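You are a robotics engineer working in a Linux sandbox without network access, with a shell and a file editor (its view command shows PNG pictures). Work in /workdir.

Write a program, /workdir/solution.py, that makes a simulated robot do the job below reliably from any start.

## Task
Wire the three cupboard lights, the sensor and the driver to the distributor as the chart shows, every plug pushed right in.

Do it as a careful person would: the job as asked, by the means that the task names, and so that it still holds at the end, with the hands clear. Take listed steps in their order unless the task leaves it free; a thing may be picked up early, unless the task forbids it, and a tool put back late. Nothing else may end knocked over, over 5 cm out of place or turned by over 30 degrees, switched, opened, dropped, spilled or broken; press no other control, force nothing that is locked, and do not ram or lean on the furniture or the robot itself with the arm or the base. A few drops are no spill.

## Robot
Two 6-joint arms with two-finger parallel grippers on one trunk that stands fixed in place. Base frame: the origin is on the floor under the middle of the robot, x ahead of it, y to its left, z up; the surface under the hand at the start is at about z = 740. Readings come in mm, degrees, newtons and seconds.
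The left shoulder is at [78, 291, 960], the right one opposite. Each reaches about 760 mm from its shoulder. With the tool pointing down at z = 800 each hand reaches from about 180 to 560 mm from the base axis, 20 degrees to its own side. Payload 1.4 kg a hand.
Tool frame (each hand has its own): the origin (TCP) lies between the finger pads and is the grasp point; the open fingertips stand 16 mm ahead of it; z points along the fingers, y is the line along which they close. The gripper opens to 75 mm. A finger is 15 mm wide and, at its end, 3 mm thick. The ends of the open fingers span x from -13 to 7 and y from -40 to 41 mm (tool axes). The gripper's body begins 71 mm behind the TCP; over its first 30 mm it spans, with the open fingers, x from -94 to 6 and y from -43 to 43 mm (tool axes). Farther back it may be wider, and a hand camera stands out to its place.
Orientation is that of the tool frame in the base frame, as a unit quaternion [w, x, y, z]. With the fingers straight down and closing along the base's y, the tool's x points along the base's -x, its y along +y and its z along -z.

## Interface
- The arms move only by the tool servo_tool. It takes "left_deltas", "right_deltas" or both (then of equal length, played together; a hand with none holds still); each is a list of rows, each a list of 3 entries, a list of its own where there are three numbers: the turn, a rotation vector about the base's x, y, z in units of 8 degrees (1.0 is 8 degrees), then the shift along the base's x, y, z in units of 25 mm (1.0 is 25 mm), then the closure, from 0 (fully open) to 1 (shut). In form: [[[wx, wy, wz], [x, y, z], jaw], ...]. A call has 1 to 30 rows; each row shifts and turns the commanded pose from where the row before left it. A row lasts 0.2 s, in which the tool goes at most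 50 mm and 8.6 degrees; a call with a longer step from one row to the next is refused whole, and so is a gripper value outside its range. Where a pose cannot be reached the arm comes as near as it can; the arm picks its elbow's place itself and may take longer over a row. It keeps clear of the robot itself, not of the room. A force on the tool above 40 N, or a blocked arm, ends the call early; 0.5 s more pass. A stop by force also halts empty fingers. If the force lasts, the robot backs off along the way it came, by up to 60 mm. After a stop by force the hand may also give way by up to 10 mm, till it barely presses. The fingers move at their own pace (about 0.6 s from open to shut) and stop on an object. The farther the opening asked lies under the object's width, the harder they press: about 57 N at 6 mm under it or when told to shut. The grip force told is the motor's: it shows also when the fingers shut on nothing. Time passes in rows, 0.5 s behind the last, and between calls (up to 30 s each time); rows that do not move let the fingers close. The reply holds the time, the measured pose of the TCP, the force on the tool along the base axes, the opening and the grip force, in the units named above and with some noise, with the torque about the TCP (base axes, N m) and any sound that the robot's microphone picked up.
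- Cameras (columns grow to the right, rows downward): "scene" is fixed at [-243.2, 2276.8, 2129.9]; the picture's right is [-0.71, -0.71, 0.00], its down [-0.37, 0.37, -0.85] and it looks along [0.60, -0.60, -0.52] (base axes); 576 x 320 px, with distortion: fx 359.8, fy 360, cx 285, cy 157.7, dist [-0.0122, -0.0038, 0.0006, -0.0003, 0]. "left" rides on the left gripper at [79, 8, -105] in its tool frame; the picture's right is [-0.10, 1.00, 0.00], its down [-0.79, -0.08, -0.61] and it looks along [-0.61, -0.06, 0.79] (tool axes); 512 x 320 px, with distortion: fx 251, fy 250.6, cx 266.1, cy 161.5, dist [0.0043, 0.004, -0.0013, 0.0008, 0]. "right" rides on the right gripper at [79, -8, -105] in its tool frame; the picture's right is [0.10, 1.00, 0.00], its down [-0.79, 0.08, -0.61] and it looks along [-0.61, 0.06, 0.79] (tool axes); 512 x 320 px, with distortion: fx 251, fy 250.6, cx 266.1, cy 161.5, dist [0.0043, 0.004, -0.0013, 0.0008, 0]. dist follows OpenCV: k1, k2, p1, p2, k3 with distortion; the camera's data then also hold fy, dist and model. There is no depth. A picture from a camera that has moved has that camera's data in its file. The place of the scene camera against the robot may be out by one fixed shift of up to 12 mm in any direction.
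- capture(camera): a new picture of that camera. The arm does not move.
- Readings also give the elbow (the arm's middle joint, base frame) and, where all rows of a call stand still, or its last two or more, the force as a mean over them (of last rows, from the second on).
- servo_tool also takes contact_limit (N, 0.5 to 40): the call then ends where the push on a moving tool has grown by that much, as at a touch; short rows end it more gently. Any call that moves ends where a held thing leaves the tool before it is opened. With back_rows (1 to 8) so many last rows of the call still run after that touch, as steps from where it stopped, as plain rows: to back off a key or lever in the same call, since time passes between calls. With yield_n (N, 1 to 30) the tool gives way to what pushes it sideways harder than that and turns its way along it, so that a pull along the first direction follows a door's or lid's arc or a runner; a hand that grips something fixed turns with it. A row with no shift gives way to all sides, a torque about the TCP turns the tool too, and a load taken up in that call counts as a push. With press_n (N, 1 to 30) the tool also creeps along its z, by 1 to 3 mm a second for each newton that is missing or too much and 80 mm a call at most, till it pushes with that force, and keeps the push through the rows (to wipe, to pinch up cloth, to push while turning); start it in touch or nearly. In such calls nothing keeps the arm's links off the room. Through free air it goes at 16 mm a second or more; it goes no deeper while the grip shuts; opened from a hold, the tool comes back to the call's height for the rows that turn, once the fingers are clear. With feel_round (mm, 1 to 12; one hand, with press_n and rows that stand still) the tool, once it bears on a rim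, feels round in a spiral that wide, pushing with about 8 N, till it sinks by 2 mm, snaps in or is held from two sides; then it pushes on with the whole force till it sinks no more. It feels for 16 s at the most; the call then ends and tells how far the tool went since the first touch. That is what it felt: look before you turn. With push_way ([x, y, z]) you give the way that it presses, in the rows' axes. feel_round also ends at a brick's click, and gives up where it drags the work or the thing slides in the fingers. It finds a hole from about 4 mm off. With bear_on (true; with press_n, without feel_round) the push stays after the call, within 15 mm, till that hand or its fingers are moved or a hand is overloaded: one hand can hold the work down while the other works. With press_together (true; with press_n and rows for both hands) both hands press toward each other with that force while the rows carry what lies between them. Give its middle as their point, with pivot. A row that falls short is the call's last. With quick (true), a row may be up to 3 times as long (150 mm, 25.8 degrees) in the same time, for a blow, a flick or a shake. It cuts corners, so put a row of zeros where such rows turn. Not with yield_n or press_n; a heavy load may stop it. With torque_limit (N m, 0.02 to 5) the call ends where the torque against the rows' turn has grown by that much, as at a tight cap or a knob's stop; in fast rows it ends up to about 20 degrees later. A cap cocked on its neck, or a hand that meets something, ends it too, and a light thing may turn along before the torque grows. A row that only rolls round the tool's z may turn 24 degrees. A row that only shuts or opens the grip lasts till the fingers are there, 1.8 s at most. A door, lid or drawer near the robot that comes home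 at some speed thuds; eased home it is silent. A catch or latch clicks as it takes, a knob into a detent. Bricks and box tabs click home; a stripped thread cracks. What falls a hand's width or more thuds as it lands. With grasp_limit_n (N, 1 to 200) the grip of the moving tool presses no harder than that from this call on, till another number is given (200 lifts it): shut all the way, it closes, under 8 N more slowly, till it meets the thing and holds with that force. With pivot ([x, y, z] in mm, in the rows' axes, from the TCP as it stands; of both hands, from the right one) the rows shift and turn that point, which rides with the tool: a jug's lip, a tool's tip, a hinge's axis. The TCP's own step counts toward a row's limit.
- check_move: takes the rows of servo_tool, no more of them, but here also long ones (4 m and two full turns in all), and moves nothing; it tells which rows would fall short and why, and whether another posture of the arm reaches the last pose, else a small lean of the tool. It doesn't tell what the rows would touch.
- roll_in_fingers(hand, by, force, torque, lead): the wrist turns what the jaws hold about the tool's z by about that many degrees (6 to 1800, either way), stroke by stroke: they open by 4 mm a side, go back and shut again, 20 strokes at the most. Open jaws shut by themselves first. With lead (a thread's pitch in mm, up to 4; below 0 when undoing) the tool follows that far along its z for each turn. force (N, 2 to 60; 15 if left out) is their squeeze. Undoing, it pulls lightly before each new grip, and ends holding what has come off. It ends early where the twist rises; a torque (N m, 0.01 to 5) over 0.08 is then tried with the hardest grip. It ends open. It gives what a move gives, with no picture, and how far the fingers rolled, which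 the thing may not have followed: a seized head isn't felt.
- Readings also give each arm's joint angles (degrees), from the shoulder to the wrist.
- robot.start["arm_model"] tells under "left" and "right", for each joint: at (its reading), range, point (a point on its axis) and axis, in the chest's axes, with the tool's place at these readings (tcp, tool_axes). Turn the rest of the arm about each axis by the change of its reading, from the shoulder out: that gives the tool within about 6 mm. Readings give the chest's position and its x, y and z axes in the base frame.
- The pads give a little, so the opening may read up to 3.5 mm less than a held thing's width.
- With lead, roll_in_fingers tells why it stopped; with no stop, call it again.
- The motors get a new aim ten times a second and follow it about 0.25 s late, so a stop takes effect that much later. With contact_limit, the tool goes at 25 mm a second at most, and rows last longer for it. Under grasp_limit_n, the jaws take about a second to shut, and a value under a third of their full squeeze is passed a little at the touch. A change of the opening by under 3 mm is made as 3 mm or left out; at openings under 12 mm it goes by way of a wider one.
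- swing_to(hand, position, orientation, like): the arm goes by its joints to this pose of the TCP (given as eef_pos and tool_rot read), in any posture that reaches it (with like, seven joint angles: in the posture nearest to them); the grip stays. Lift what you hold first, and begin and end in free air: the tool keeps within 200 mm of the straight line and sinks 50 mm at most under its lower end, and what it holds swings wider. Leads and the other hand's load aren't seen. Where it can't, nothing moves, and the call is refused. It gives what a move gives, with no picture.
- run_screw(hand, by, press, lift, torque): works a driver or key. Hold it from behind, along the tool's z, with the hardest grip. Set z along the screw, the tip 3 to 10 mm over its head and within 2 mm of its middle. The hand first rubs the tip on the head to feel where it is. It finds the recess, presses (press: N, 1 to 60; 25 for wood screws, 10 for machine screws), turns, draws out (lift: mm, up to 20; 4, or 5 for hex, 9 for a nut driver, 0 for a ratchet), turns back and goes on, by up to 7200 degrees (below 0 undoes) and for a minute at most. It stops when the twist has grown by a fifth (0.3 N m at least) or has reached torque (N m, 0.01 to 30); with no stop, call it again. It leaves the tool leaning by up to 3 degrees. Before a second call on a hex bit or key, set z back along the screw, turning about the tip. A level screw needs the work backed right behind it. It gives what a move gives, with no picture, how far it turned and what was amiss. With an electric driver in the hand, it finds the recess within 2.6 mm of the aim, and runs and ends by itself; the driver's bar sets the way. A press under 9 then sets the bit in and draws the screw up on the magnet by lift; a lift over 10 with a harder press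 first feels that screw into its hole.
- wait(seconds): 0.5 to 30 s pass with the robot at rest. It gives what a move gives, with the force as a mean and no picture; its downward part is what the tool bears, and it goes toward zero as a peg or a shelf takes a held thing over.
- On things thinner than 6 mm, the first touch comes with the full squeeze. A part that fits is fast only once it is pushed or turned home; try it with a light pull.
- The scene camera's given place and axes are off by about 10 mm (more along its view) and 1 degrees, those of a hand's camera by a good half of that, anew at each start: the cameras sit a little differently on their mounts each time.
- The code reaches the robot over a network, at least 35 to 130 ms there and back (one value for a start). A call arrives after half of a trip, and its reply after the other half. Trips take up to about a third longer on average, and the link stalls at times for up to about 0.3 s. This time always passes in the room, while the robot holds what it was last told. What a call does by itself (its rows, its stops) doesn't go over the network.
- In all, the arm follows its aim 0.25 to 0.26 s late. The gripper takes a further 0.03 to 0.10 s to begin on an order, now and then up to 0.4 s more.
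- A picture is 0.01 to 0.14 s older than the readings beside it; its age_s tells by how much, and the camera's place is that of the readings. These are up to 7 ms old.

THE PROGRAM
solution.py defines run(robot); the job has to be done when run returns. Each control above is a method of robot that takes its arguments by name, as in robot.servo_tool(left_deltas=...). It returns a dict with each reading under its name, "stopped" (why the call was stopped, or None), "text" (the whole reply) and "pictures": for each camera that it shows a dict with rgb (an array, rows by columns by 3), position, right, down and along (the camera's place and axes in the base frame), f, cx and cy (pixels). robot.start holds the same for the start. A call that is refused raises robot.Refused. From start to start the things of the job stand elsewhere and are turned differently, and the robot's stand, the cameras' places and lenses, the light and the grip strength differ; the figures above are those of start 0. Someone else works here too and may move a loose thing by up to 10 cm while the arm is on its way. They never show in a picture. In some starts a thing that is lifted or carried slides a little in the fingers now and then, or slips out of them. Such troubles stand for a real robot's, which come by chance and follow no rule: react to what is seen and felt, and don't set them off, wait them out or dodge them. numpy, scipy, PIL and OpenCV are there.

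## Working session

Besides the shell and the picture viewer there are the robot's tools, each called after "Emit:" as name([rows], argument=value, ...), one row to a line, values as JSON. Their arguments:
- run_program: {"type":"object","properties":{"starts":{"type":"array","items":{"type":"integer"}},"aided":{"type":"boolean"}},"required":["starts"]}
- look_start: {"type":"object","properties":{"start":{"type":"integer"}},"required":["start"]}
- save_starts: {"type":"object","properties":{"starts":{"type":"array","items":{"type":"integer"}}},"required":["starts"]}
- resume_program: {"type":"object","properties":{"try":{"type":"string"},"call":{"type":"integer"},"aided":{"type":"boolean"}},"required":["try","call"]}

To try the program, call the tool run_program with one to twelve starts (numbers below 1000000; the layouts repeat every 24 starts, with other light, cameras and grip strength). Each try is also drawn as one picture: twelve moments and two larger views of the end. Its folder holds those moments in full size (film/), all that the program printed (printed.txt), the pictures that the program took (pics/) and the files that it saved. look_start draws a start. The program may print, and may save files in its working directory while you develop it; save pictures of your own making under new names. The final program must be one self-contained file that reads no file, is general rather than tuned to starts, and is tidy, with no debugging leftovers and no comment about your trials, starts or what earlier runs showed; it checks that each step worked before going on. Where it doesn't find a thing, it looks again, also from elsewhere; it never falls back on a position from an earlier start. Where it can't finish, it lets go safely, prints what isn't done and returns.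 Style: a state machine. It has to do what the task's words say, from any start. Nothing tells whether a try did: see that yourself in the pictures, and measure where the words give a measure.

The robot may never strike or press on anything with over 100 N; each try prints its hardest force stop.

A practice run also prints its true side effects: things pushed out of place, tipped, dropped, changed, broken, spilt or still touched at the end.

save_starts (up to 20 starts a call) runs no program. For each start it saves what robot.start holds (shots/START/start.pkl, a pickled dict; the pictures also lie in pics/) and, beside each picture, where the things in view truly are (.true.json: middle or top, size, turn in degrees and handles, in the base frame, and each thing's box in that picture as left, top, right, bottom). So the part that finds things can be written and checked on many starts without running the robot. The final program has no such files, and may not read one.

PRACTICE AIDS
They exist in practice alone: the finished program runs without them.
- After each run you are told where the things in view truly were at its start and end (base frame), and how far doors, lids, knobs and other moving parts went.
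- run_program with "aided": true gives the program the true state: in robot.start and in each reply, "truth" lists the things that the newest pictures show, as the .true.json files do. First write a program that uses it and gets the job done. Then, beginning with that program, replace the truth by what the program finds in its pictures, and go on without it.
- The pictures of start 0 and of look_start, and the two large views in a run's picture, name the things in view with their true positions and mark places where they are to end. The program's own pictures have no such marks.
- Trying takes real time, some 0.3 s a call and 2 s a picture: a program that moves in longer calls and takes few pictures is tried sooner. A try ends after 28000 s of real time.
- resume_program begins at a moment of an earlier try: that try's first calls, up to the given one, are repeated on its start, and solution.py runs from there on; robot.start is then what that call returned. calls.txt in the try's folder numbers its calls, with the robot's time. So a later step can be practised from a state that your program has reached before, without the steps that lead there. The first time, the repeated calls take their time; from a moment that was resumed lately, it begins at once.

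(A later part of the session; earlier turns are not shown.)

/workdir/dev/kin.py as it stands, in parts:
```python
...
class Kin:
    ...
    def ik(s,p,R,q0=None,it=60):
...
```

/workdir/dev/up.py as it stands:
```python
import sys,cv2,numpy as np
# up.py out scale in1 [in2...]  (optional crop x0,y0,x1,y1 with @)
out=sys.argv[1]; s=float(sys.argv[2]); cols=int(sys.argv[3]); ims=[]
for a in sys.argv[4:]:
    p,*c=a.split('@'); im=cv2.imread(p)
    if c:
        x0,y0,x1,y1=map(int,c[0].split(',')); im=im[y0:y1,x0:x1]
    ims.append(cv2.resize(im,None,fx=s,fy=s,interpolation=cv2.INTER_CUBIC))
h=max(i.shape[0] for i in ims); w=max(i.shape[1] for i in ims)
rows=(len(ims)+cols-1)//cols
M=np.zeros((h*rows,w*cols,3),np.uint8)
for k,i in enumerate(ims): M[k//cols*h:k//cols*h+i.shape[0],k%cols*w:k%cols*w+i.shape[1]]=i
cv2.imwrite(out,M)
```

Emit:
run_program(starts=[0,1,27], aided=true)

```text
start 0: the program ran to its end; ended at 420 s after 367 calls; force stops 0; side effects: none; picture: runs/005_start0/film.png
truly, at the start (base frame, mm): white lead middle [280.0, 91.0, 742.0]; white plug middle [305.0, 326.0, 746.0], turned -90.0 degrees; white plug middle [257.0, -144.0, 746.0], turned 74.0 degrees; white lead middle [370.0, 23.0, 742.0]; white plug middle [360.0, 259.0, 746.0], turned -43.0 degrees; white plug middle [378.0, -213.0, 746.0], turned 49.0 degrees; white lead middle [387.0, 132.0, 742.0]; white plug middle [361.0, 367.0, 746.0], turned -106.0 degrees; white plug middle [412.0, -103.0, 746.0], turned 77.0 degrees; black lead middle [470.0, 166.0, 743.0]; black plug middle [469.0, 319.0, 746.0], turned -112.0 degrees; black plug middle [469.0, 12.0, 746.0], turned 101.0 degrees; red lead middle [401.0, -192.0, 747.0]; red plug middle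 [294.0, -222.0, 746.0], turned -170.0 degrees
truly, at the end (base frame, mm): white lead middle [280.0, 91.0, 742.0]; white plug middle [257.0, -144.0, 746.0], turned 74.0 degrees; white lead middle [370.0, 23.0, 742.0]; white plug middle [378.0, -213.0, 746.0], turned 49.0 degrees; white lead middle [387.0, 132.0, 742.0]; white plug middle [412.0, -103.0, 746.0], turned 77.0 degrees; black lead middle [470.0, 166.0, 743.0]; black plug middle [469.0, 12.0, 746.0], turned 101.0 degrees; red lead middle [401.0, -192.0, 747.0]; red plug middle [294.0, -222.0, 746.0], turned -170.0 degrees; manifold leaflet middle [709.0, -160.0, 873.0], turned 90.0 degrees
[-3.2  4.7 -3.8] [ 0.4  0.5 -0.1] [-2.0, 1.6, -0.8]
-1 [437.4 101.5 812.3] [-2.6  3.5 -2.7] [ 0.2  0.3 -0.1] [-0.7, 1.2, 0.3]
-1 [437.1 100.4 812.4] [-2.9  3.4 -2.6] [ 0.2  0.2 -0.2] [-1.5, 1.6, -1.1]
-1 [438.   98.1 813.5] [-2.   2.1 -1.5] [ 0.   0.  -0.2] [-2.1, 0.3, 0.0]
-1 [438.6  97.7 814.3] [-1.4  2.7 -0.7] [-0.1 -0.1 -0.1] [-1.7, 0.8, -1.3]
1 [438.7  97.7 814.4] [-1.3  1.7 -0.6] [-0.1 -0.1 -0.1] [-3.0, 1.5, 0.4]
1 [438.9  98.  814.4] [-1.1  1.  -0.6] [-0.1 -0.1 -0.1] [-0.9, 1.1, 0.1]
1 [439.   98.3 814.4] [-1.   0.3 -0.6] [-0.1 -0.1 -0.1] [-1.1, 0.3, -0.1]
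1 [439.4  99.2 814.4] [-0.6  0.2 -0.6] [-0.1 -0.1 -0. ] [0.1, 0.0, -0.1]
1 [439.5  99.3 814.5] [-0.5 -0.7 -0.5] [-0.1 -0.2 -0. ] [2.1, -1.0, 1.1]
steps 2
1 [439.4  99.3 814.4] [-0.6 -0.7 -1.6] [-0.1 -0.1 -0. ] [0.4, 0.5, -0.3]
1 [439.4  99.2 814.5] [-0.6 -0.8 -2.5] [-0.1 -0.1 -0. ] [-0.1, 0.5, -0.8]
1 [439.4  99.4 814.6] [-0.6 -0.6 -3.4] [-0.1 -0.1 -0. ] [0.6, 0.9, 0.0]
1 [439.1  99.7 814.6] [-0.9 -0.3 -4.4] [0. 0. 0.] [0.8, -0.3, -1.3]
1 [438.6 100.1 814.5] [-1.4  0.1 -5.5] [0.1 0.  0. ] [0.3, 0.6, -0.9]
1 [438.1 100.5 814.6] [-1.9  0.5 -6.4] [0.2 0.3 0. ] [1.5, -1.6, -1.2]
1 [437.7 100.8 814.4] [-2.3  0.8 -7.6] [0.2 0.4 0. ] [-0.1, -1.8, -1.3]
-1 [437.4 100.4 814.2] [-2.6  0.4 -6.8] [0.2 0.4 0. ] [-0.1, -0.1, 0.1]
-1 [437.5 100.4 814.4] [-2.5  0.4 -5.6] [0.2 0.3 0. ] [1.0, 0.3, -1.5]
-1 [437.7 100.7 814.4] [-2.3  0.7 -4.6] [0.2 0.3 0. ] [0.3, -1.2, -0.9]
-1 [437.8 100.9 814.3] [-2.2  0.9 -3.7] [0.3 0.3 0.2] [2.1, -1.5, -1.4]
-1 [437.4 100.3 814.1] [-2.6  0.3 -2.9] [0.2 0.4 0. ] [-0.2, 0.5, -0.4]
-1 [437.8 100.1 814.2] [-2.2  0.1 -1.8] [ 0.1  0.3 -0.1] [1.5, -0.9, 1.3]
-1 [438.4 100.5 814.3] [-1.6  0.5 -0.7] [0.1 0.2 0. ] [1.1, -0.9, 0.8]
-1 [438.7 100.  814.4] [-1.3  0.   0.4] [0.1 0.  0. ] [0.8, -0.2, 0.8]
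-1 [438.7 100.  814.4] [-1.3  0.   1.4] [0.1 0.  0. ] [-0.2, -1.0, 0.7]
-1 [439.   99.6 814. ] [-1.  -0.4  2. ] [ 0.  -0.1  0. ] [-0.8, 0.8, 0.9]
-1 [439.6  99.4 814.1] [-0.4 -0.6  3.1] [-0.1 -0.2  0.1] [-0.2, -0.8, 1.3]
-1 [439.6  99.5 813.6] [-0.4 -0.5  3.6] [-0.1 -0.3  0.1] [1.0, -1.2, 1.1]
1 [439.6  99.6 813.7] [-0.4 -0.4  2.7] [-0.1 -0.3  0.1] [0.7, 0.0, 0.2]
1 [439.6  99.7 813.7] [-0.4 -0.3  1.7] [-0.1 -0.3  0.1] [0.5, -0.1, -0.1]
1 [439.6  99.8 813.7] [-0.4 -0.2  0.7] [-0.1 -0.3  0.1] [0.4, -0.1, 0.4]
1 [439.6  99.7 813.7] [-0.4 -0.3 -0.3] [-0.1 -0.2  0.1] [-0.7, 0.3, 0.2]
1 [439.6  99.6 813.8] [-0.4 -0.4 -1.2] [-0.1 -0.3  0.1] [-0.3, 0.7, -0.3]
0.5 38.0
0.7 23.2
0.8 15.2
1 0.0
0 75.2

start 1: the program ran to its end; ended at 421 s after 367 calls; force stops 0; side effects: none; picture: runs/005_start1/film.png
truly, at the start (base frame, mm): white lead middle [304.0, 142.0, 742.0]; white plug middle [313.0, 377.0, 746.0], turned -88.0 degrees; white plug middle [304.0, -93.0, 746.0], turned 80.0 degrees; white lead middle [297.0, 76.0, 743.0]; white plug middle [355.0, 299.0, 746.0], turned -122.0 degrees; white plug middle [266.0, -149.0, 746.0], turned 58.0 degrees; white lead middle [411.0, 117.0, 742.0]; white plug middle [441.0, 352.0, 746.0], turned -110.0 degrees; white plug middle [379.0, -117.0, 746.0], turned 61.0 degrees; black lead middle [419.0, 73.0, 744.0]; black plug middle [402.0, 224.0, 746.0], turned -88.0 degrees; black plug middle [424.0, -79.0, 746.0], turned 136.0 degrees; red lead middle [410.0, -192.0, 747.0]; red plug middle [305.0, -226.0, 746.0], turned 56.0 degrees; wiring chart middle [735.0, 306.0, 872.0], turned -84.0 degrees; manifold leaflet middle [709.0, -160.0, 873.0], turned 90.0 degrees
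truly, at the end (base frame, mm): white lead middle [304.0, 142.0, 742.0]; white plug middle [313.0, 377.0, 746.0], turned -88.0 degrees; white plug middle [304.0, -93.0, 746.0], turned 80.0 degrees; white lead middle [297.0, 76.0, 743.0]; white plug middle [355.0, 299.0, 746.0], turned -122.0 degrees; white plug middle [266.0, -149.0, 746.0], turned 58.0 degrees; white lead middle [411.0, 117.0, 742.0]; white plug middle [441.0, 352.0, 746.0], turned -110.0 degrees; white plug middle [379.0, -117.0, 746.0], turned 61.0 degrees; black lead middle [419.0, 73.0, 744.0]; black plug middle [402.0, 224.0, 746.0], turned -88.0 degrees; black plug middle [424.0, -79.0, 746.0], turned 136.0 degrees; red lead middle [410.0, -192.0, 747.0]; red plug middle [305.0, -226.0, 746.0], turned 56.0 degrees; manifold leaflet middle [709.0, -160.0, 873.0], turned 90.0 degrees
.3 811.1] [-2.6  5.3 -3.9] [0.3 0.4 0.2] [-1.6, 1.4, -0.5]
-1 [437.4 102.1 811.6] [-2.6  4.1 -3.4] [0.1 0.2 0.1] [-1.4, 1.2, -0.9]
-1 [438.  100.7 812.3] [-2.   3.7 -2.7] [-0.   0.   0.1] [-1.5, 1.8, 0.0]
-1 [437.3  99.7 812.4] [-2.7  3.7 -2.6] [-0.   0.2  0.1] [-1.3, 1.2, -0.4]
-1 [437.7  99.1 813.2] [-2.3  4.1 -1.8] [-0.1  0.   0.1] [-1.8, 1.6, -0.2]
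1 [438.   98.9 813.7] [-2.   2.9 -1.3] [-0.1  0.   0.1] [-2.0, 1.3, -1.1]
1 [438.2  99.1 813.7] [-1.8  2.1 -1.3] [-0.1  0.   0.1] [-2.8, 0.9, 0.0]
1 [438.4  99.7 813.7] [-1.6  1.7 -1.3] [-0.2  0.   0.2] [-2.1, 0.6, 0.2]
1 [438.7 100.3 813.7] [-1.3  1.3 -1.3] [-0.   0.   0.2] [0.0, 0.5, -0.8]
1 [438.9 100.7 813.7] [-1.1  0.7 -1.3] [-0.   0.   0.2] [0.1, 0.7, -0.8]
steps 2
1 [438.9 100.8 813.7] [-1.1  0.8 -2.3] [-0.   0.   0.2] [-0.4, 0.0, -1.1]
1 [438.9 100.7 813.8] [-1.1  0.7 -3.2] [-0.   0.   0.2] [1.6, -0.7, -0.8]
1 [438.9 100.7 813.9] [-1.1  0.7 -4.1] [-0.   0.   0.2] [0.4, 0.1, 0.4]
1 [438.6 100.9 813.9] [-1.4  0.9 -5.1] [0.  0.2 0.4] [0.2, 0.7, -0.3]
1 [437.7 101.3 813.7] [-2.3  1.3 -6.3] [0.1 0.4 0.2] [1.2, -1.2, -1.5]
1 [437.2 102.3 813.9] [-2.8  2.3 -7.1] [0.2 0.5 0.3] [-1.3, 0.2, -1.8]
1 [436.7 102.2 813.8] [-3.3  2.2 -8.2] [0.3 0.6 0.3] [0.2, -0.6, -2.0]
-1 [436.6 101.8 813.8] [-3.4  1.8 -7.2] [0.3 0.6 0.3] [0.9, -1.0, -0.8]
-1 [436.7 102.  813.8] [-3.3  2.  -6.2] [0.3 0.6 0.3] [1.1, -0.8, -1.0]
-1 [436.8 102.1 813.8] [-3.2  2.1 -5.2] [0.3 0.6 0.3] [0.9, -1.2, 0.1]
-1 [436.9 102.1 813.7] [-3.1  2.1 -4.3] [0.3 0.6 0.3] [2.0, -2.1, -0.4]
-1 [437.1 101.7 813.7] [-2.9  1.7 -3.3] [0.2 0.5 0.3] [2.4, -2.2, -0.8]
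-1 [437.4 101.4 813.9] [-2.6  1.4 -2.1] [0.1 0.4 0.2] [1.3, -1.7, 0.1]
-1 [438.  101.4 813.7] [-2.   1.4 -1.3] [0.1 0.2 0.2] [1.0, -0.8, -0.2]
-1 [438.8 101.4 813.7] [-1.2  1.4 -0.3] [0.1 0.  0.2] [0.2, -0.2, 0.4]
-1 [439.2 101.3 813.6] [-0.8  1.3  0.6] [-0.1  0.   0.3] [-0.5, -0.2, 0.1]
-1 [439.3 100.9 813.6] [-0.7  0.9  1.6] [-0.  -0.1  0.2] [-0.5, -0.1, 1.5]
-1 [440.1 100.3 813.9] [0.1 0.3 2.9] [-0.3 -0.3  0.3] [0.0, -0.2, 0.8]
-1 [440.1  99.9 813.8] [ 0.1 -0.1  3.8] [-0.3 -0.3  0.3] [-0.3, 0.1, 0.6]
1 [440.2 100.1 813.9] [0.2 0.1 2.9] [-0.3 -0.3  0.3] [-0.5, -0.8, 1.4]
1 [440.2 100.3 813.9] [0.2 0.3 1.9] [-0.3 -0.3  0.3] [0.1, -0.7, 0.7]
1 [440.3 100.4 814.1] [0.3 0.4 1.1] [-0.3 -0.3  0.3] [1.1, -0.5, -0.7]
1 [440.2 100.4 813.9] [ 0.2  0.4 -0.1] [-0.3 -0.3  0.3] [0.0, -0.8, -0.1]
1 [440.2 100.5 814. ] [ 0.2  0.5 -1. ] [-0.3 -0.3  0.3] [0.2, -1.2, -0.4]
0.5 37.9
0.7 22.9
0.8 15.0
1 0.0
0 74.7

start 27: the program ran to its end; ended at 415 s after 367 calls; force stops 0; side effects: none; picture: runs/005_start27/film.png
truly, at the start (base frame, mm): white lead middle [288.0, 134.0, 742.0]; white plug middle [303.0, 369.0, 746.0], turned -87.0 degrees; white plug middle [275.0, -102.0, 746.0], turned 76.0 degrees; white lead middle [331.0, 143.0, 742.0]; white plug middle [340.0, 379.0, 746.0], turned -101.0 degrees; white plug middle [323.0, -93.0, 746.0], turned 68.0 degrees; white lead middle [372.0, 145.0, 742.0]; white plug middle [371.0, 381.0, 746.0], turned -111.0 degrees; white plug middle [373.0, -92.0, 746.0], turned 73.0 degrees; black lead middle [466.0, 146.0, 743.0]; black plug middle [457.0, 299.0, 746.0], turned -109.0 degrees; black plug middle [472.0, -8.0, 746.0], turned 104.0 degrees; red lead middle [413.0, -193.0, 747.0]; red plug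 middle [312.0, -223.0, 746.0], turned 51.0 degrees
truly, at the end (base frame, mm): white lead middle [288.0, 134.0, 742.0]; white plug middle [275.0, -102.0, 746.0], turned 76.0 degrees; white lead middle [331.0, 143.0, 742.0]; white plug middle [323.0, -93.0, 746.0], turned 68.0 degrees; white lead middle [372.0, 145.0, 742.0]; white plug middle [373.0, -92.0, 746.0], turned 73.0 degrees; black lead middle [466.0, 146.0, 743.0]; black plug middle [472.0, -8.0, 746.0], turned 104.0 degrees; red lead middle [413.0, -193.0, 747.0]; red plug middle [312.0, -223.0, 746.0], turned 51.0 degrees; manifold leaflet middle [709.0, -160.0, 873.0], turned 90.0 degrees
.1  0.8 -0.1] [-2.1, 1.3, -0.5]
-1 [437.6 102.4 811.6] [-2.4  4.4 -3.4] [ 0.1  0.5 -0.1] [-2.8, 1.7, -0.7]
-1 [437.8  99.6 812.6] [-2.2  2.6 -2.4] [-0.1  0.3 -0.1] [-0.1, 0.6, -0.1]
-1 [438.1  99.4 812.8] [-1.9  3.4 -2.2] [-0.1  0.3 -0.1] [-2.0, 1.4, -1.2]
-1 [438.1  97.6 813.9] [-1.9  2.6 -1.1] [-0.2  0.2 -0. ] [-1.4, 2.6, 0.4]
1 [438.2  97.7 814.1] [-1.8  1.7 -0.9] [-0.2  0.2 -0. ] [-1.2, 1.1, -0.2]
1 [438.2  97.7 814. ] [-1.8  0.7 -1. ] [-0.2  0.2 -0. ] [-1.5, 0.1, -0.8]
1 [438.7  98.7 813.9] [-1.3  0.7 -1.1] [-0.2  0.2  0.1] [-0.9, 1.3, -0.3]
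1 [439.2  99.1 814.1] [-0.8  0.1 -0.9] [-0.1  0.2  0.1] [0.1, 0.0, 0.1]
1 [439.2  99.2 814.1] [-0.8 -0.8 -0.9] [-0.1  0.2  0.1] [-0.5, 0.1, -0.4]
steps 2
1 [439.2  99.2 814.1] [-0.8 -0.8 -1.9] [-0.1  0.2  0.1] [-0.2, 0.6, 0.3]
1 [439.2  99.3 814.2] [-0.8 -0.7 -2.8] [-0.1  0.2  0.1] [0.3, -0.2, -0.1]
1 [439.2  99.3 814.3] [-0.8 -0.7 -3.7] [-0.1  0.   0.1] [0.4, 0.1, -1.4]
1 [438.9  99.5 814.2] [-1.1 -0.5 -4.8] [-0.1  0.2  0.1] [-0.2, -1.5, 0.0]
1 [437.8 100.4 813.8] [-2.2  0.4 -6.2] [-0.   0.6  0.1] [-1.1, 0.2, -1.1]
1 [437.  100.6 813.8] [-3.   0.6 -7.2] [0.1 0.8 0.1] [0.7, -0.7, -1.5]
1 [436.6 101.3 813.9] [-3.4  1.3 -8.1] [0.2 0.8 0.2] [-0.1, -0.6, -1.9]
-1 [436.5 101.1 813.8] [-3.5  1.1 -7.2] [0.2 0.8 0.2] [-0.1, -0.2, -1.1]
-1 [436.5 100.9 813.7] [-3.5  0.9 -6.3] [0.2 0.8 0. ] [-2.0, -0.3, -1.8]
-1 [436.6 101.1 813.8] [-3.4  1.1 -5.2] [0.2 0.8 0.2] [0.2, 0.1, -0.5]
-1 [436.7 101.3 813.8] [-3.3  1.3 -4.2] [0.2 0.8 0.2] [0.6, -0.4, 0.5]
-1 [436.6 101.1 813.8] [-3.4  1.1 -3.2] [0.2 0.8 0.2] [-0.8, 0.1, 0.3]
-1 [437.6 100.9 814.1] [-2.4  0.9 -1.9] [0.1 0.6 0.1] [2.4, -1.3, 0.2]
-1 [437.8 100.6 814. ] [-2.2  0.6 -1. ] [-0.   0.5  0.1] [0.4, -1.1, -0.2]
-1 [438.4 100.5 814.2] [-1.6  0.5  0.2] [-0.   0.4  0.2] [0.7, -0.8, 0.9]
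-1 [439.1 100.  814.3] [-0.9  0.   1.3] [-0.1  0.2  0.1] [0.1, -0.6, 0.3]
-1 [439.6  99.8 814.3] [-0.4 -0.2  2.3] [-0.2  0.   0.2] [0.3, -1.1, 1.9]
-1 [440.1  99.4 814.2] [ 0.1 -0.6  3.2] [-0.3  0.   0.2] [1.2, -0.1, 0.9]
-1 [440.6  99.  814.1] [ 0.6 -1.   4.1] [-0.5 -0.2  0.1] [1.0, -0.7, 0.6]
1 [440.6  99.  814.1] [ 0.6 -1.   3.1] [-0.5 -0.2  0.1] [-0.8, -0.9, 1.5]
1 [440.6  99.1 814.2] [ 0.6 -0.9  2.2] [-0.4 -0.2  0.1] [-0.4, -0.3, 1.1]
1 [440.6  99.1 814.2] [ 0.6 -0.9  1.2] [-0.4 -0.2  0.1] [0.1, 0.7, 0.7]
1 [440.6  99.1 814.2] [ 0.6 -0.9  0.2] [-0.4 -0.2  0.1] [-0.8, 0.3, 0.0]
1 [440.6  99.2 814.2] [ 0.6 -0.8 -0.8] [-0.4 -0.2  0.1] [0.4, -0.3, -1.0]
0.5 38.0
0.7 23.0
0.8 15.0
1 0.0
0 75.0
```

```bash
cd /workdir; ls runs; cat runs/*_start27/printed.txt
```

```text
002_start1
004_start0
005_start0
005_start1
005_start27
creep
(array([-4.5,  4.4, -0.2]), array([-0. ,  0.5,  0.2]), [-3.1, 3.3, 1.4])
(array([-1.1,  2.3, -0.2]), array([-0.2,  0.2,  0.2]), [-2.9, 2.2, 0.2])
(array([-1. ,  2.2, -0.2]), array([-0.1,  0.2,  0.1]), [-2.4, 2.1, 0.2])
(array([-0.9,  2.1, -0.1]), array([-0.1,  0.2,  0.1]), [-2.0, 2.2, -0.1])
(array([-0.9,  2. , -0.1]), array([-0.1,  0.2,  0.1]), [-3.1, 2.0, 1.0])
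steps 0
1 [439.2 101.8 814.9] [-1.8  1.8 -0.1] [-0.2  0.2  0.1] [-2.2, 2.4, -0.1]
1 [439.4 102.1 814.7] [-2.6  2.1 -0.3] [-0.1  0.2  0.1] [-3.4, 2.1, 0.6]
1 [440.9 101.4 814.8] [-2.1  1.4 -0.2] [-0.3  0.   0.2] [-3.0, 1.8, -0.7]
1 [441.6 101.1 815. ] [-2.4  1.1  0. ] [-0.3 -0.1  0.2] [-3.4, 2.5, -0.5]
1 [443.3 100.7 815. ] [-1.7  0.7  0. ] [-0.3 -0.1  0.3] [-2.5, 1.8, 0.4]
1 [443.7 100.7 815.4] [-2.3  0.7  0.4] [-0.3 -0.1  0.3] [-2.7, 2.5, 0.7]
1 [445.1 100.4 815.6] [-1.9  0.4  0.6] [-0.4 -0.2  0.4] [-3.1, 1.4, 0.7]
-1 [445.1 100.2 815.7] [-0.9  0.2  0.7] [-0.4 -0.2  0.4] [-2.9, 1.9, 0.8]
-1 [445.  100.1 815.7] [0.  0.1 0.7] [-0.4 -0.2  0.4] [-0.4, 1.0, -0.2]
-1 [444.5  99.1 816.2] [ 0.5 -0.9  1.2] [-0.5 -0.3  0.1] [1.8, -0.4, -1.4]
-1 [444.5  99.7 815.9] [ 1.5 -0.3  0.9] [-0.5 -0.3  0.1] [0.6, -1.0, 0.4]
-1 [444.2  99.3 815.9] [ 2.2 -0.7  0.9] [-0.5 -0.3  0.1] [1.0, -0.6, 0.3]
-1 [441.9 100.1 814. ] [ 0.9  0.1 -1. ] [-0.2  0.   0.1] [2.4, -1.2, -0.3]
-1 [441.2 100.6 813.2] [ 1.2  0.6 -1.8] [-0.1  0.2  0.1] [2.6, -1.2, -0.3]
-1 [439.3 101.5 812.1] [ 0.3  1.5 -2.9] [-0.   0.5  0.1] [3.6, -2.0, 0.4]
-1 [438.4 101.9 811. ] [ 0.4  1.9 -4. ] [-0.   0.6  0.1] [2.5, -0.6, -0.8]
-1 [437.3 101.9 811.1] [ 0.3  1.9 -3.9] [0.1 0.8 0. ] [5.4, -2.2, -1.3]
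-1 [435.3 102.4 809.4] [-0.7  2.4 -5.6] [ 0.1  0.9 -0.1] [2.1, -1.2, 0.4]
-1 [433.3 102.5 809. ] [-1.7  2.5 -6. ] [ 0.2  1.  -0.1] [2.2, -1.3, -0.5]
1 [433.3 102.6 808.9] [-2.7  2.6 -6.1] [ 0.2  1.1 -0.1] [1.6, -0.5, -0.2]
1 [433.5 102.8 808.9] [-3.5  2.8 -6.1] [ 0.2  1.1 -0.1] [0.2, -0.2, -0.5]
1 [433.5 102.7 808.9] [-4.5  2.7 -6.1] [ 0.2  1.1 -0.1] [0.0, 0.2, -0.5]
1 [434.  103.5 809.2] [-5.   3.5 -5.8] [0.2 1.  0. ] [-1.6, 0.9, -1.5]
1 [435.8 102.8 810.3] [-4.2  2.8 -4.7] [0.2 0.8 0. ] [-2.7, 1.3, -0.2]
steps 1
1 [436.1 103.2 810.4] [-3.9  2.2 -4.6] [0.2 0.8 0. ] [-1.1, 0.7, -0.9]
1 [436.1 103.3 810.4] [-3.9  1.3 -4.6] [0.1 0.8 0. ] [-0.3, -0.4, -0.6]
1 [436.2 103.6 810.6] [-3.8  0.6 -4.4] [0.2 0.8 0.2] [-0.1, -0.8, -0.1]
1 [436.7 104.5 810.6] [-3.3  0.5 -4.4] [0.2 0.8 0.2] [0.6, -0.4, -0.5]
1 [436.9 104.9 810.6] [-3.1 -0.1 -4.4] [0.2 0.7 0.2] [1.6, -1.8, -0.3]
1 [437.3 105.4 810.7] [-2.7 -0.6 -4.3] [0.2 0.7 0.2] [1.7, -2.1, 0.0]
1 [437.3 106.8 810.3] [-2.7 -0.2 -4.7] [0.3 0.8 0.2] [2.7, -2.4, -0.2]
-1 [437.2 106.7 810.2] [-2.8  0.7 -4.8] [0.3 0.8 0.2] [1.5, -1.5, -0.8]
-1 [437.1 106.4 810.2] [-2.9  1.4 -4.8] [0.3 0.8 0.2] [1.3, -0.2, 0.5]
-1 [437.  106.1 810.2] [-3.   2.1 -4.8] [0.3 0.8 0.2] [1.0, -1.0, 0.1]
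-1 [436.5 105.1 810.1] [-3.5  2.1 -4.9] [0.2 0.8 0. ] [-0.4, 0.6, -0.6]
-1 [436.5 105.1 810.1] [-3.5  3.1 -4.9] [0.2 0.8 0. ] [-0.1, 0.5, 0.5]
-1 [436.5 104.8 810.2] [-3.5  3.8 -4.8] [0.2 0.8 0. ] [0.0, 0.3, -0.2]
-1 [436.7 104.3 810.5] [-3.3  4.3 -4.5] [0.2 0.8 0. ] [-2.0, 1.0, -0.1]
-1 [436.3 103.4 810.7] [-3.7  4.4 -4.3] [ 0.1  0.8 -0.1] [-2.1, 1.3, -0.5]
-1 [437.6 102.4 811.6] [-2.4  4.4 -3.4] [ 0.1  0.5 -0.1] [-2.8, 1.7, -0.7]
-1 [437.8  99.6 812.6] [-2.2  2.6 -2.4] [-0.1  0.3 -0.1] [-0.1, 0.6, -0.1]
-1 [438.1  99.4 812.8] [-1.9  3.4 -2.2] [-0.1  0.3 -0.1] [-2.0, 1.4, -1.2]
-1 [438.1  97.6 813.9] [-1.9  2.6 -1.1] [-0.2  0.2 -0. ] [-1.4, 2.6, 0.4]
1 [438.2  97.7 814.1] [-1.8  1.7 -0.9] [-0.2  0.2 -0. ] [-1.2, 1.1, -0.2]
1 [438.2  97.7 814. ] [-1.8  0.7 -1. ] [-0.2  0.2 -0. ] [-1.5, 0.1, -0.8]
1 [438.7  98.7 813.9] [-1.3  0.7 -1.1] [-0.2  0.2  0.1] [-0.9, 1.3, -0.3]
1 [439.2  99.1 814.1] [-0.8  0.1 -0.9] [-0.1  0.2  0.1] [0.1, 0.0, 0.1]
1 [439.2  99.2 814.1] [-0.8 -0.8 -0.9] [-0.1  0.2  0.1] [-0.5, 0.1, -0.4]
steps 2
1 [439.2  99.2 814.1] [-0.8 -0.8 -1.9] [-0.1  0.2  0.1] [-0.2, 0.6, 0.3]
1 [439.2  99.3 814.2] [-0.8 -0.7 -2.8] [-0.1  0.2  0.1] [0.3, -0.2, -0.1]
1 [439.2  99.3 814.3] [-0.8 -0.7 -3.7] [-0.1  0.   0.1] [0.4, 0.1, -1.4]
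1 [438.9  99.5 814.2] [-1.1 -0.5 -4.8] [-0.1  0.2  0.1] [-0.2, -1.5, 0.0]
1 [437.8 100.4 813.8] [-2.2  0.4 -6.2] [-0.   0.6  0.1] [-1.1, 0.2, -1.1]
1 [437.  100.6 813.8] [-3.   0.6 -7.2] [0.1 0.8 0.1] [0.7, -0.7, -1.5]
1 [436.6 101.3 813.9] [-3.4  1.3 -8.1] [0.2 0.8 0.2] [-0.1, -0.6, -1.9]
-1 [436.5 101.1 813.8] [-3.5  1.1 -7.2] [0.2 0.8 0.2] [-0.1, -0.2, -1.1]
-1 [436.5 100.9 813.7] [-3.5  0.9 -6.3] [0.2 0.8 0. ] [-2.0, -0.3, -1.8]
-1 [436.6 101.1 813.8] [-3.4  1.1 -5.2] [0.2 0.8 0.2] [0.2, 0.1, -0.5]
-1 [436.7 101.3 813.8] [-3.3  1.3 -4.2] [0.2 0.8 0.2] [0.6, -0.4, 0.5]
-1 [436.6 101.1 813.8] [-3.4  1.1 -3.2] [0.2 0.8 0.2] [-0.8, 0.1, 0.3]
-1 [437.6 100.9 814.1] [-2.4  0.9 -1.9] [0.1 0.6 0.1] [2.4, -1.3, 0.2]
-1 [437.8 100.6 814. ] [-2.2  0.6 -1. ] [-0.   0.5  0.1] [0.4, -1.1, -0.2]
-1 [438.4 100.5 814.2] [-1.6  0.5  0.2] [-0.   0.4  0.2] [0.7, -0.8, 0.9]
-1 [439.1 100.  814.3] [-0.9  0.   1.3] [-0.1  0.2  0.1] [0.1, -0.6, 0.3]
-1 [439.6  99.8 814.3] [-0.4 -0.2  2.3] [-0.2  0.   0.2] [0.3, -1.1, 1.9]
-1 [440.1  99.4 814.2] [ 0.1 -0.6  3.2] [-0.3  0.   0.2] [1.2, -0.1, 0.9]
-1 [440.6  99.  814.1] [ 0.6 -1.   4.1] [-0.5 -0.2  0.1] [1.0, -0.7, 0.6]
1 [440.6  99.  814.1] [ 0.6 -1.   3.1] [-0.5 -0.2  0.1] [-0.8, -0.9, 1.5]
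1 [440.6  99.1 814.2] [ 0.6 -0.9  2.2] [-0.4 -0.2  0.1] [-0.4, -0.3, 1.1]
1 [440.6  99.1 814.2] [ 0.6 -0.9  1.2] [-0.4 -0.2  0.1] [0.1, 0.7, 0.7]
1 [440.6  99.1 814.2] [ 0.6 -0.9  0.2] [-0.4 -0.2  0.1] [-0.8, 0.3, 0.0]
1 [440.6  99.2 814.2] [ 0.6 -0.8 -0.8] [-0.4 -0.2  0.1] [0.4, -0.3, -1.0]
0.5 38.0
0.7 23.0
0.8 15.0
1 0.0
0 75.0
```

```bash
cd /workdir; cat > dev/an1.py <<'E'
import sys; sys.path.insert(0,'dev')
from kin import *
import pickle
np.set_printoptions(precision=2,suppress=True,linewidth=200)
import matplotlib
E
python3 dev/an1.py; cat > dev/an1.py <<'E'
import sys; sys.path.insert(0,'dev')
from kin import *
import pickle
np.set_printoptions(precision=2,suppress=True,linewidth=200)
for s in (27,0):
    L=pickle.load(open(f'runs/005_start{s}/log.pkl','rb')); S=L[0][1]; K={h:Kin(S,h) for h in('left','right')}
    prev={h:K[h].at for h in K}; rows=[]
    for i,l in enumerate(L):
        if l[0]=='move':
            h=l[1]; q=np.array(l[2][h+'_joint angles'])[J]; qc,e=K[h].ik(*l[3],q)
            qw=np.array(L[i+1][1][h+'_joint angles'])[J] if i+1<len(L) and L[i+1][0]=='wait' else None
            rows.append((h,qc-prev[h],qc-q,None if qw is None else qc-qw,q)); prev[h]=qc
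    for h in K:
        big=[r for r in rows if r[0]==h and r[3] is not None]
        D=np.array([r[1] for r in big]); E=np.array([r[2] for r in big]); W=np.array([r[3] for r in big])
        print(s,h,'lag*sign after move',(E*np.sign(D)).mean(0),(E*np.sign(D)).std(0),'after wait',(W*np.sign(D)).mean(0),(W*np.sign(D)).std(0),'bias',W.mean(0))
    if s==27:
        sm=[r for r in rows if r[0]=='left' and np.abs(r[1]).max()<1.2]
        for r in sm[:26]: print(r[1],r[2],r[4])
E
python3 dev/an1.py
```

```text
27 left lag*sign after move [0.21 0.56 0.58 0.37 0.37 0.41] [0.17 0.44 0.52 0.47 0.27 0.24] after wait [0.19 0.54 0.54 0.36 0.37 0.41] [0.16 0.43 0.51 0.48 0.26 0.23] bias [ 0.07  0.06 -0.36  0.34 -0.02  0.07]
27 right lag*sign after move [0.27 0.53 0.43 0.45 0.49 0.34] [0.38 0.53 0.86 0.63 0.25 0.51] after wait [0.26 0.5  0.4  0.44 0.49 0.33] [0.38 0.52 0.84 0.64 0.25 0.52] bias [-0.28 -0.09  0.47 -0.47 -0.07 -0.44]
[-0.07  0.16 -0.25  0.08 -0.03 -0.07] [ 0.23  0.46 -0.68  0.27  0.3  -0.03] [ 29.5  31.6 103.6  22.7 101.8  27.4]
[-0.07  0.16 -0.26  0.09 -0.03 -0.07] [ 0.16  0.52 -0.94  0.36  0.27 -0.1 ] [ 29.5  31.7 103.6  22.7 101.8  27.4]
[-0.07  0.16 -0.26  0.09 -0.03 -0.07] [ 0.19  0.48 -0.8   0.35  0.25 -0.06] [ 29.4  31.9 103.2  22.8 101.8  27.3]
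[-0.07  0.16 -0.26  0.09 -0.03 -0.07] [ 0.12  0.54 -0.96  0.44  0.22 -0.13] [ 29.4  32.  103.1  22.8 101.8  27.3]
[-0.07  0.16 -0.26  0.09 -0.03 -0.07] [ 0.05  0.5  -0.92  0.53  0.2  -0.2 ] [ 29.4  32.2 102.8  22.8 101.8  27.3]
[-0.07  0.16 -0.26  0.09 -0.03 -0.07] [ 0.08  0.66 -0.99  0.62  0.17 -0.26] [ 29.3  32.2 102.6  22.8 101.8  27.3]
[-0.07  0.16 -0.26  0.09 -0.03 -0.07] [ 0.01  0.72 -1.05  0.71  0.14 -0.33] [ 29.3  32.3 102.4  22.8 101.8  27.3]
[ 0.07 -0.16  0.26 -0.09  0.03  0.07] [ 0.08  0.56 -0.79  0.62  0.17 -0.26] [ 29.3  32.3 102.4  22.8 101.8  27.3]
[ 0.07 -0.16  0.26 -0.09  0.03  0.07] [ 0.15  0.4  -0.53  0.53  0.2  -0.2 ] [ 29.3  32.3 102.4  22.8 101.8  27.3]
[ 0.07 -0.16  0.26 -0.09  0.03  0.07] [ 0.02  0.24 -0.27  0.44  0.22 -0.23] [ 29.5  32.3 102.4  22.8 101.8  27.4]
[ 0.07 -0.16  0.26 -0.09  0.03  0.07] [ 0.19  0.08 -0.    0.35  0.25 -0.07] [ 29.4  32.3 102.4  22.8 101.8  27.3]
[ 0.07 -0.16  0.26 -0.09  0.03  0.07] [ 0.26 -0.08  0.26  0.26  0.27 -0.  ] [ 29.4  32.3 102.4  22.8 101.8  27.3]
[ 0.07 -0.16  0.26 -0.09  0.03  0.07] [ 0.23 -0.24  0.12  0.18  0.3  -0.03] [ 29.5  32.3 102.8  22.8 101.8  27.4]
[ 0.07 -0.16  0.26 -0.09  0.03  0.07] [ 0.3  -0.4   0.18  0.09  0.33  0.04] [ 29.5  32.3 103.   22.8 101.8  27.4]
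[ 0.07 -0.16  0.26 -0.09  0.03  0.07] [ 0.37 -0.56  0.14  0.    0.35  0.1 ] [ 29.5  32.3 103.3  22.8 101.8  27.4]
[ 0.07 -0.16  0.26 -0.09  0.03  0.07] [ 0.44 -0.62  0.2  -0.09  0.38  0.17] [ 29.5  32.2 103.5  22.8 101.8  27.4]
[ 0.07 -0.16  0.26 -0.09  0.03  0.07] [ 0.41 -0.78  0.26 -0.17  0.4   0.24] [ 29.6  32.2 103.7  22.8 101.8  27.4]
[ 0.07 -0.15  0.25 -0.08  0.03  0.07] [ 0.39 -0.93  0.21 -0.15  0.43  0.31] [ 29.7  32.2 104.   22.7 101.8  27.4]
[ 0.07 -0.16  0.26 -0.08  0.03  0.07] [ 0.36 -0.78  0.06 -0.14  0.46  0.27] [ 29.8  31.9 104.4  22.6 101.8  27.5]
[-0.07  0.16 -0.26  0.08 -0.03 -0.07] [ 0.29 -0.73 -0.19 -0.15  0.43  0.31] [ 29.8  32.  104.4  22.7 101.8  27.4]
[-0.07  0.16 -0.26  0.08 -0.03 -0.07] [ 0.31 -0.57 -0.45 -0.07  0.41  0.24] [ 29.7  32.  104.4  22.7 101.8  27.4]
[-0.07  0.16 -0.26  0.09 -0.03 -0.07] [ 0.14 -0.41 -0.71  0.02  0.38  0.17] [ 29.8  32.  104.4  22.7 101.8  27.4]
[-0.07  0.16 -0.26  0.09 -0.03 -0.07] [ 0.27 -0.25 -0.96  0.1   0.35  0.1 ] [ 29.6  32.  104.4  22.7 101.8  27.4]
[-0.07  0.16 -0.26  0.09 -0.03 -0.07] [ 0.2  -0.1  -0.82  0.19  0.33  0.04] [ 29.6  32.  104.   22.7 101.8  27.4]
[-0.12 -0.1   0.16 -0.09 -0.05 -0.12] [ 0.08 -0.19 -0.76  0.1   0.28 -0.08] [ 29.6  32.  104.1  22.7 101.8  27.4]
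[-0.12 -0.1   0.16 -0.09 -0.05 -0.12] [-0.05 -0.29 -0.6   0.01  0.23 -0.2 ] [ 29.6  32.  104.1  22.7 101.8  27.4]
0 left lag*sign after move [0.21 0.53 0.44 0.39 0.28 0.38] [0.19 0.5  0.53 0.54 0.27 0.2 ] after wait [0.2  0.53 0.43 0.39 0.29 0.37] [0.18 0.49 0.53 0.54 0.28 0.19] bias [-0.01  0.09 -0.32  0.32  0.    0.07]
0 right lag*sign after move [0.15 0.55 0.38 0.45 0.43 0.32] [0.26 0.52 0.65 0.66 0.25 0.43] after wait [0.13 0.53 0.37 0.44 0.41 0.31] [0.25 0.51 0.64 0.67 0.24 0.43] bias [-0.17  0.13  0.28 -0.54 -0.07 -0.33]Traceback (most recent call last):
  File "/workdir/dev/an1.py", line 5, in <module>
    import matplotlib
ModuleNotFoundError: No module named 'matplotlib'
```

```bash
cd /workdir; cat > dev/sfm.py <<'E'
import sys; sys.path.insert(0,'dev')
from kin import *
import pickle,cv2
np.set_printoptions(precision=2,suppress=True,linewidth=200)
def camR(p):
    U,_,V=np.linalg.svd(np.array([p['right'],p['down'],p['along']]).T); return U@V
def dist(p,x,y):
    k1,k2,p1,p2,k3=p['dist']; r2=x*x+y*y; g=1+k1*r2+k2*r2*r2
    return p['f']*(x*g+2*p1*x*y+p2*(r2+2*x*x))+p['cx'], p['fy']*(y*g+p1*(r2+2*y*y)+2*p2*x*y)+p['cy']
def proj(p,c,R,P):
    Q=(P-c)@R; z=np.maximum(Q[...,2],1e-3); return dist(p,np.clip(Q[...,0]/z,-2,2),np.clip(Q[...,1]/z,-2,2))
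def norm(p,uv):
    Km=np.array([[p['f'],0,p['cx']],[0,p['fy'],p['cy']],[0,0,1]]); return cv2.undistortPoints(np.asarray(uv,np.float64).reshape(-1,1,2),Km,np.array(p['dist'],float)).reshape(-1,2)
X0,Y0=700,560
def rect(p,c,R,z=740,img=None,s=1.0):
    gx,gy=np.meshgrid(X0-np.arange(int(520*s))/s,Y0-np.arange(int(1020*s))/s,indexing='ij')
    u,v=proj(p,c,R,np.dstack([gx,gy,gx*0+z])); 
    im=p['rgb'] if img is None else img
    return cv2.remap(im,u.astype(np.float32),v.astype(np.float32),cv2.INTER_LINEAR),u,v
if __name__=='__main__':
    L=pickle.load(open(sys.argv[1],'rb'))
    C=[l for l in L if l[0]=='cap' and l[5]=='']
    ims=[]
    for l in C[:6]:
        p=l[2]; r,u,v=rect(p,p['position'],camR(p))
        for t in l[4]:
            if 'plug' in t['name']: cv2.circle(r,(int(Y0-t['centre'][1]),int(X0-t['centre'][0])),4,(255,0,255),-1)
        ims.append(cv2.resize(r[:,:,::-1],None,fx=.75,fy=.75,interpolation=cv2.INTER_AREA))
    cv2.imwrite('view/a.png',np.vstack([np.hstack(ims[i:i+2]) for i in (0,2,4)]))
E
python3 dev/sfm.py runs/005_start1/log.pkl
```

```text
(no output)
```

View /workdir/view/a.png

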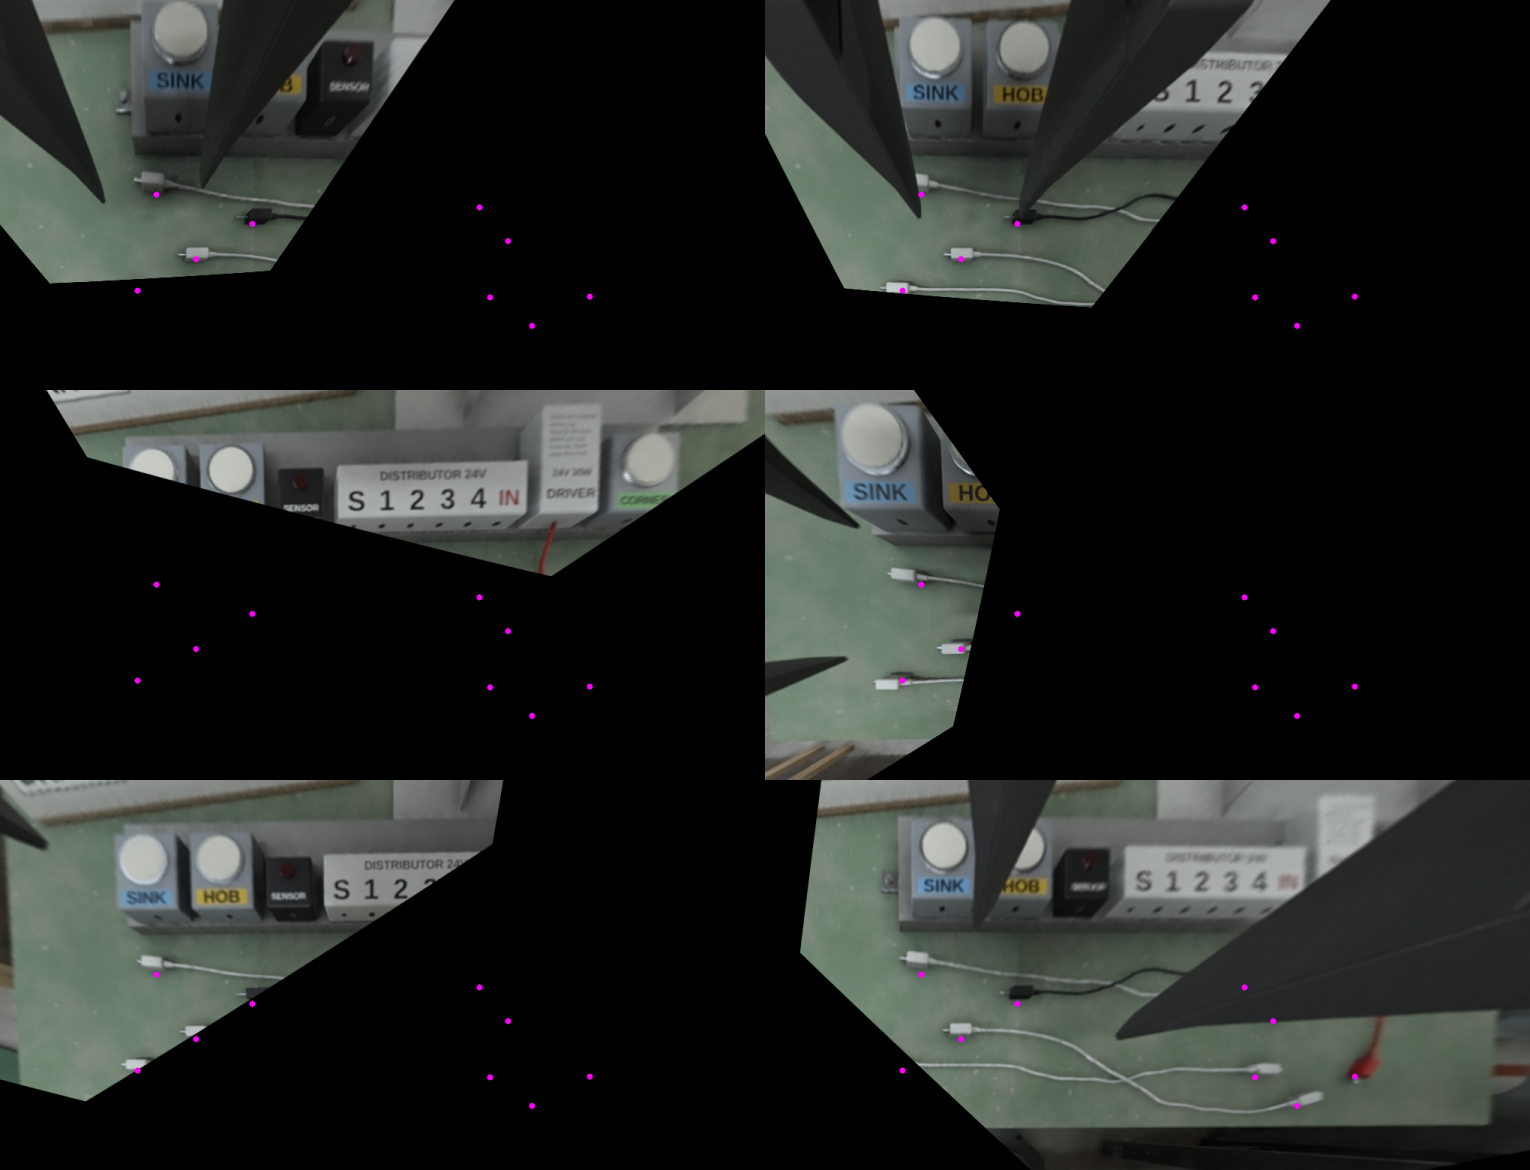

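```bash
cd /workdir; cat > dev/sfm2.py <<'E'
import sys; sys.path.insert(0,'dev')
from sfm import *
import time
def fingermask(C):
    # pixels that are dark in (nearly) every picture
    G=np.array([cv2.cvtColor(l[2]['rgb'],cv2.COLOR_RGB2GRAY) for l in C]).astype(np.float32)
    sd=G.std(0); m=(sd<np.percentile(sd[:100],10)*0.55).astype(np.uint8)
    m=cv2.morphologyEx(m,cv2.MORPH_CLOSE,np.ones((15,15),np.uint8)); m[265:]=1
    return cv2.dilate(m,np.ones((11,11),np.uint8))
def feats(l,fm):
    p=l[2]; g=cv2.cvtColor(p['rgb'],cv2.COLOR_RGB2GRAY).astype(np.float32)
    g=np.log(g+15); g=cv2.GaussianBlur(g,(0,0),0.6)
    r,u,v=rect(p,p['position'],camR(p),745,g)
    ok,_,_=rect(p,p['position'],camR(p),745,(1-fm)*255)
    # limit the range
    gx,gy=np.meshgrid(X0-np.arange(520),Y0-np.arange(1020),indexing='ij')
    d=np.hypot(gx-p['position'][0],gy-p['position'][1]); ok[d>2.2*(p['position'][2]-740)]=0
    ok=cv2.erode((ok>250).astype(np.uint8),np.ones((9,9),np.uint8))
    w=ok.astype(np.float32); lo=cv2.GaussianBlur(r*w,(0,0),10)/(cv2.GaussianBlur(w,(0,0),10)+1e-3)
    hp=(r-lo)*w; im=np.uint8(128+127*np.tanh(hp*4))
    sift=cv2.SIFT_create(600,3,0.015,8,1.6); kp=sift.detect(im,ok)
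    seen={}; 
    for k in kp: k.angle=0; seen[(round(k.pt[0],1),round(k.pt[1],1))]=k
    kp=[k for k in seen.values() if k.size<14]
    if not kp: return np.zeros((0,2)),np.zeros((0,2)),np.zeros((0,128),np.float32),im
    kp,de=sift.compute(im,kp); xy=np.array([k.pt for k in kp]); P=np.c_[X0-xy[:,1],Y0-xy[:,0],np.full(len(xy),745.)]
    uv=np.array(proj(p,p['position'],camR(p),P)).T
    return P[:,:2],uv,de,im
if __name__=='__main__':
    L=pickle.load(open(sys.argv[1],'rb'))
    C=[l for l in L if l[0]=='cap' and l[5]=='']
    fm={h:fingermask([l for l in C if l[1]==h]) for h in('left','right')}
    F=[feats(l,fm[l[1]]) for l in C]
    cv2.imwrite('view/a.png',np.vstack([np.hstack([F[1][3],F[5][3]]),np.hstack([F[50][3],cv2.resize(fm['left']*255,(1020,520))])])[::1,::1])
    M=[]
    for i in range(len(C)):
        for j in range(i):
            a,b=F[i],F[j]
            if len(a[0])<8 or len(b[0])<8: continue
            D=np.sqrt(np.maximum((a[2]**2).sum(1)[:,None]+(b[2]**2).sum(1)[None]-2*a[2]@b[2].T,0))
            D[np.linalg.norm(a[0][:,None]-b[0][None],axis=2)>45]=1e3
            k=D.argmin(1); srt=np.sort(D,1); g=np.where((srt[:,0]<0.8*srt[:,1])&(srt[:,0]<260)&(D.argmin(0)[k]==np.arange(len(k))))[0]
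            if len(g)<10: continue
            H,inl=cv2.findHomography(a[0][g],b[0][k[g]],cv2.RANSAC,1.5)
            if H is None or inl.sum()<9: continue
            g=g[inl.ravel()>0]; M.append((i,j,g,k[g]))
    print(len(M),sum(len(m[2]) for m in M),[len(f[0]) for f in F])
    pickle.dump(([f[:2] for f in F],M),open(sys.argv[2],'wb'))
E
time python3 dev/sfm2.py runs/005_start1/log.pkl dev/m1.pkl;  python3 dev/up.py view/a.png 0.7 1 view/a.png
```

```text
700 11147 [430, 461, 507, 315, 499, 492, 510, 446, 501, 360, 437, 337, 509, 492, 499, 494, 481, 423, 487, 275, 457, 486, 508, 463, 367, 501, 340, 365, 500, 503, 503, 382, 470, 368, 377, 386, 508, 485, 505, 340, 507, 338, 430, 495, 508, 505, 486, 505, 507, 517, 523, 507, 451, 498, 507, 489, 507, 504, 506, 521, 494, 526, 401, 488, 488, 492, 489, 482, 486, 502, 504, 501, 508, 522, 527, 469, 507, 510, 499, 523, 522, 513, 504, 499, 499, 501, 486, 524, 507, 517]
real	0m47.346s
user	1m19.351s
sys	0m1.724s
```

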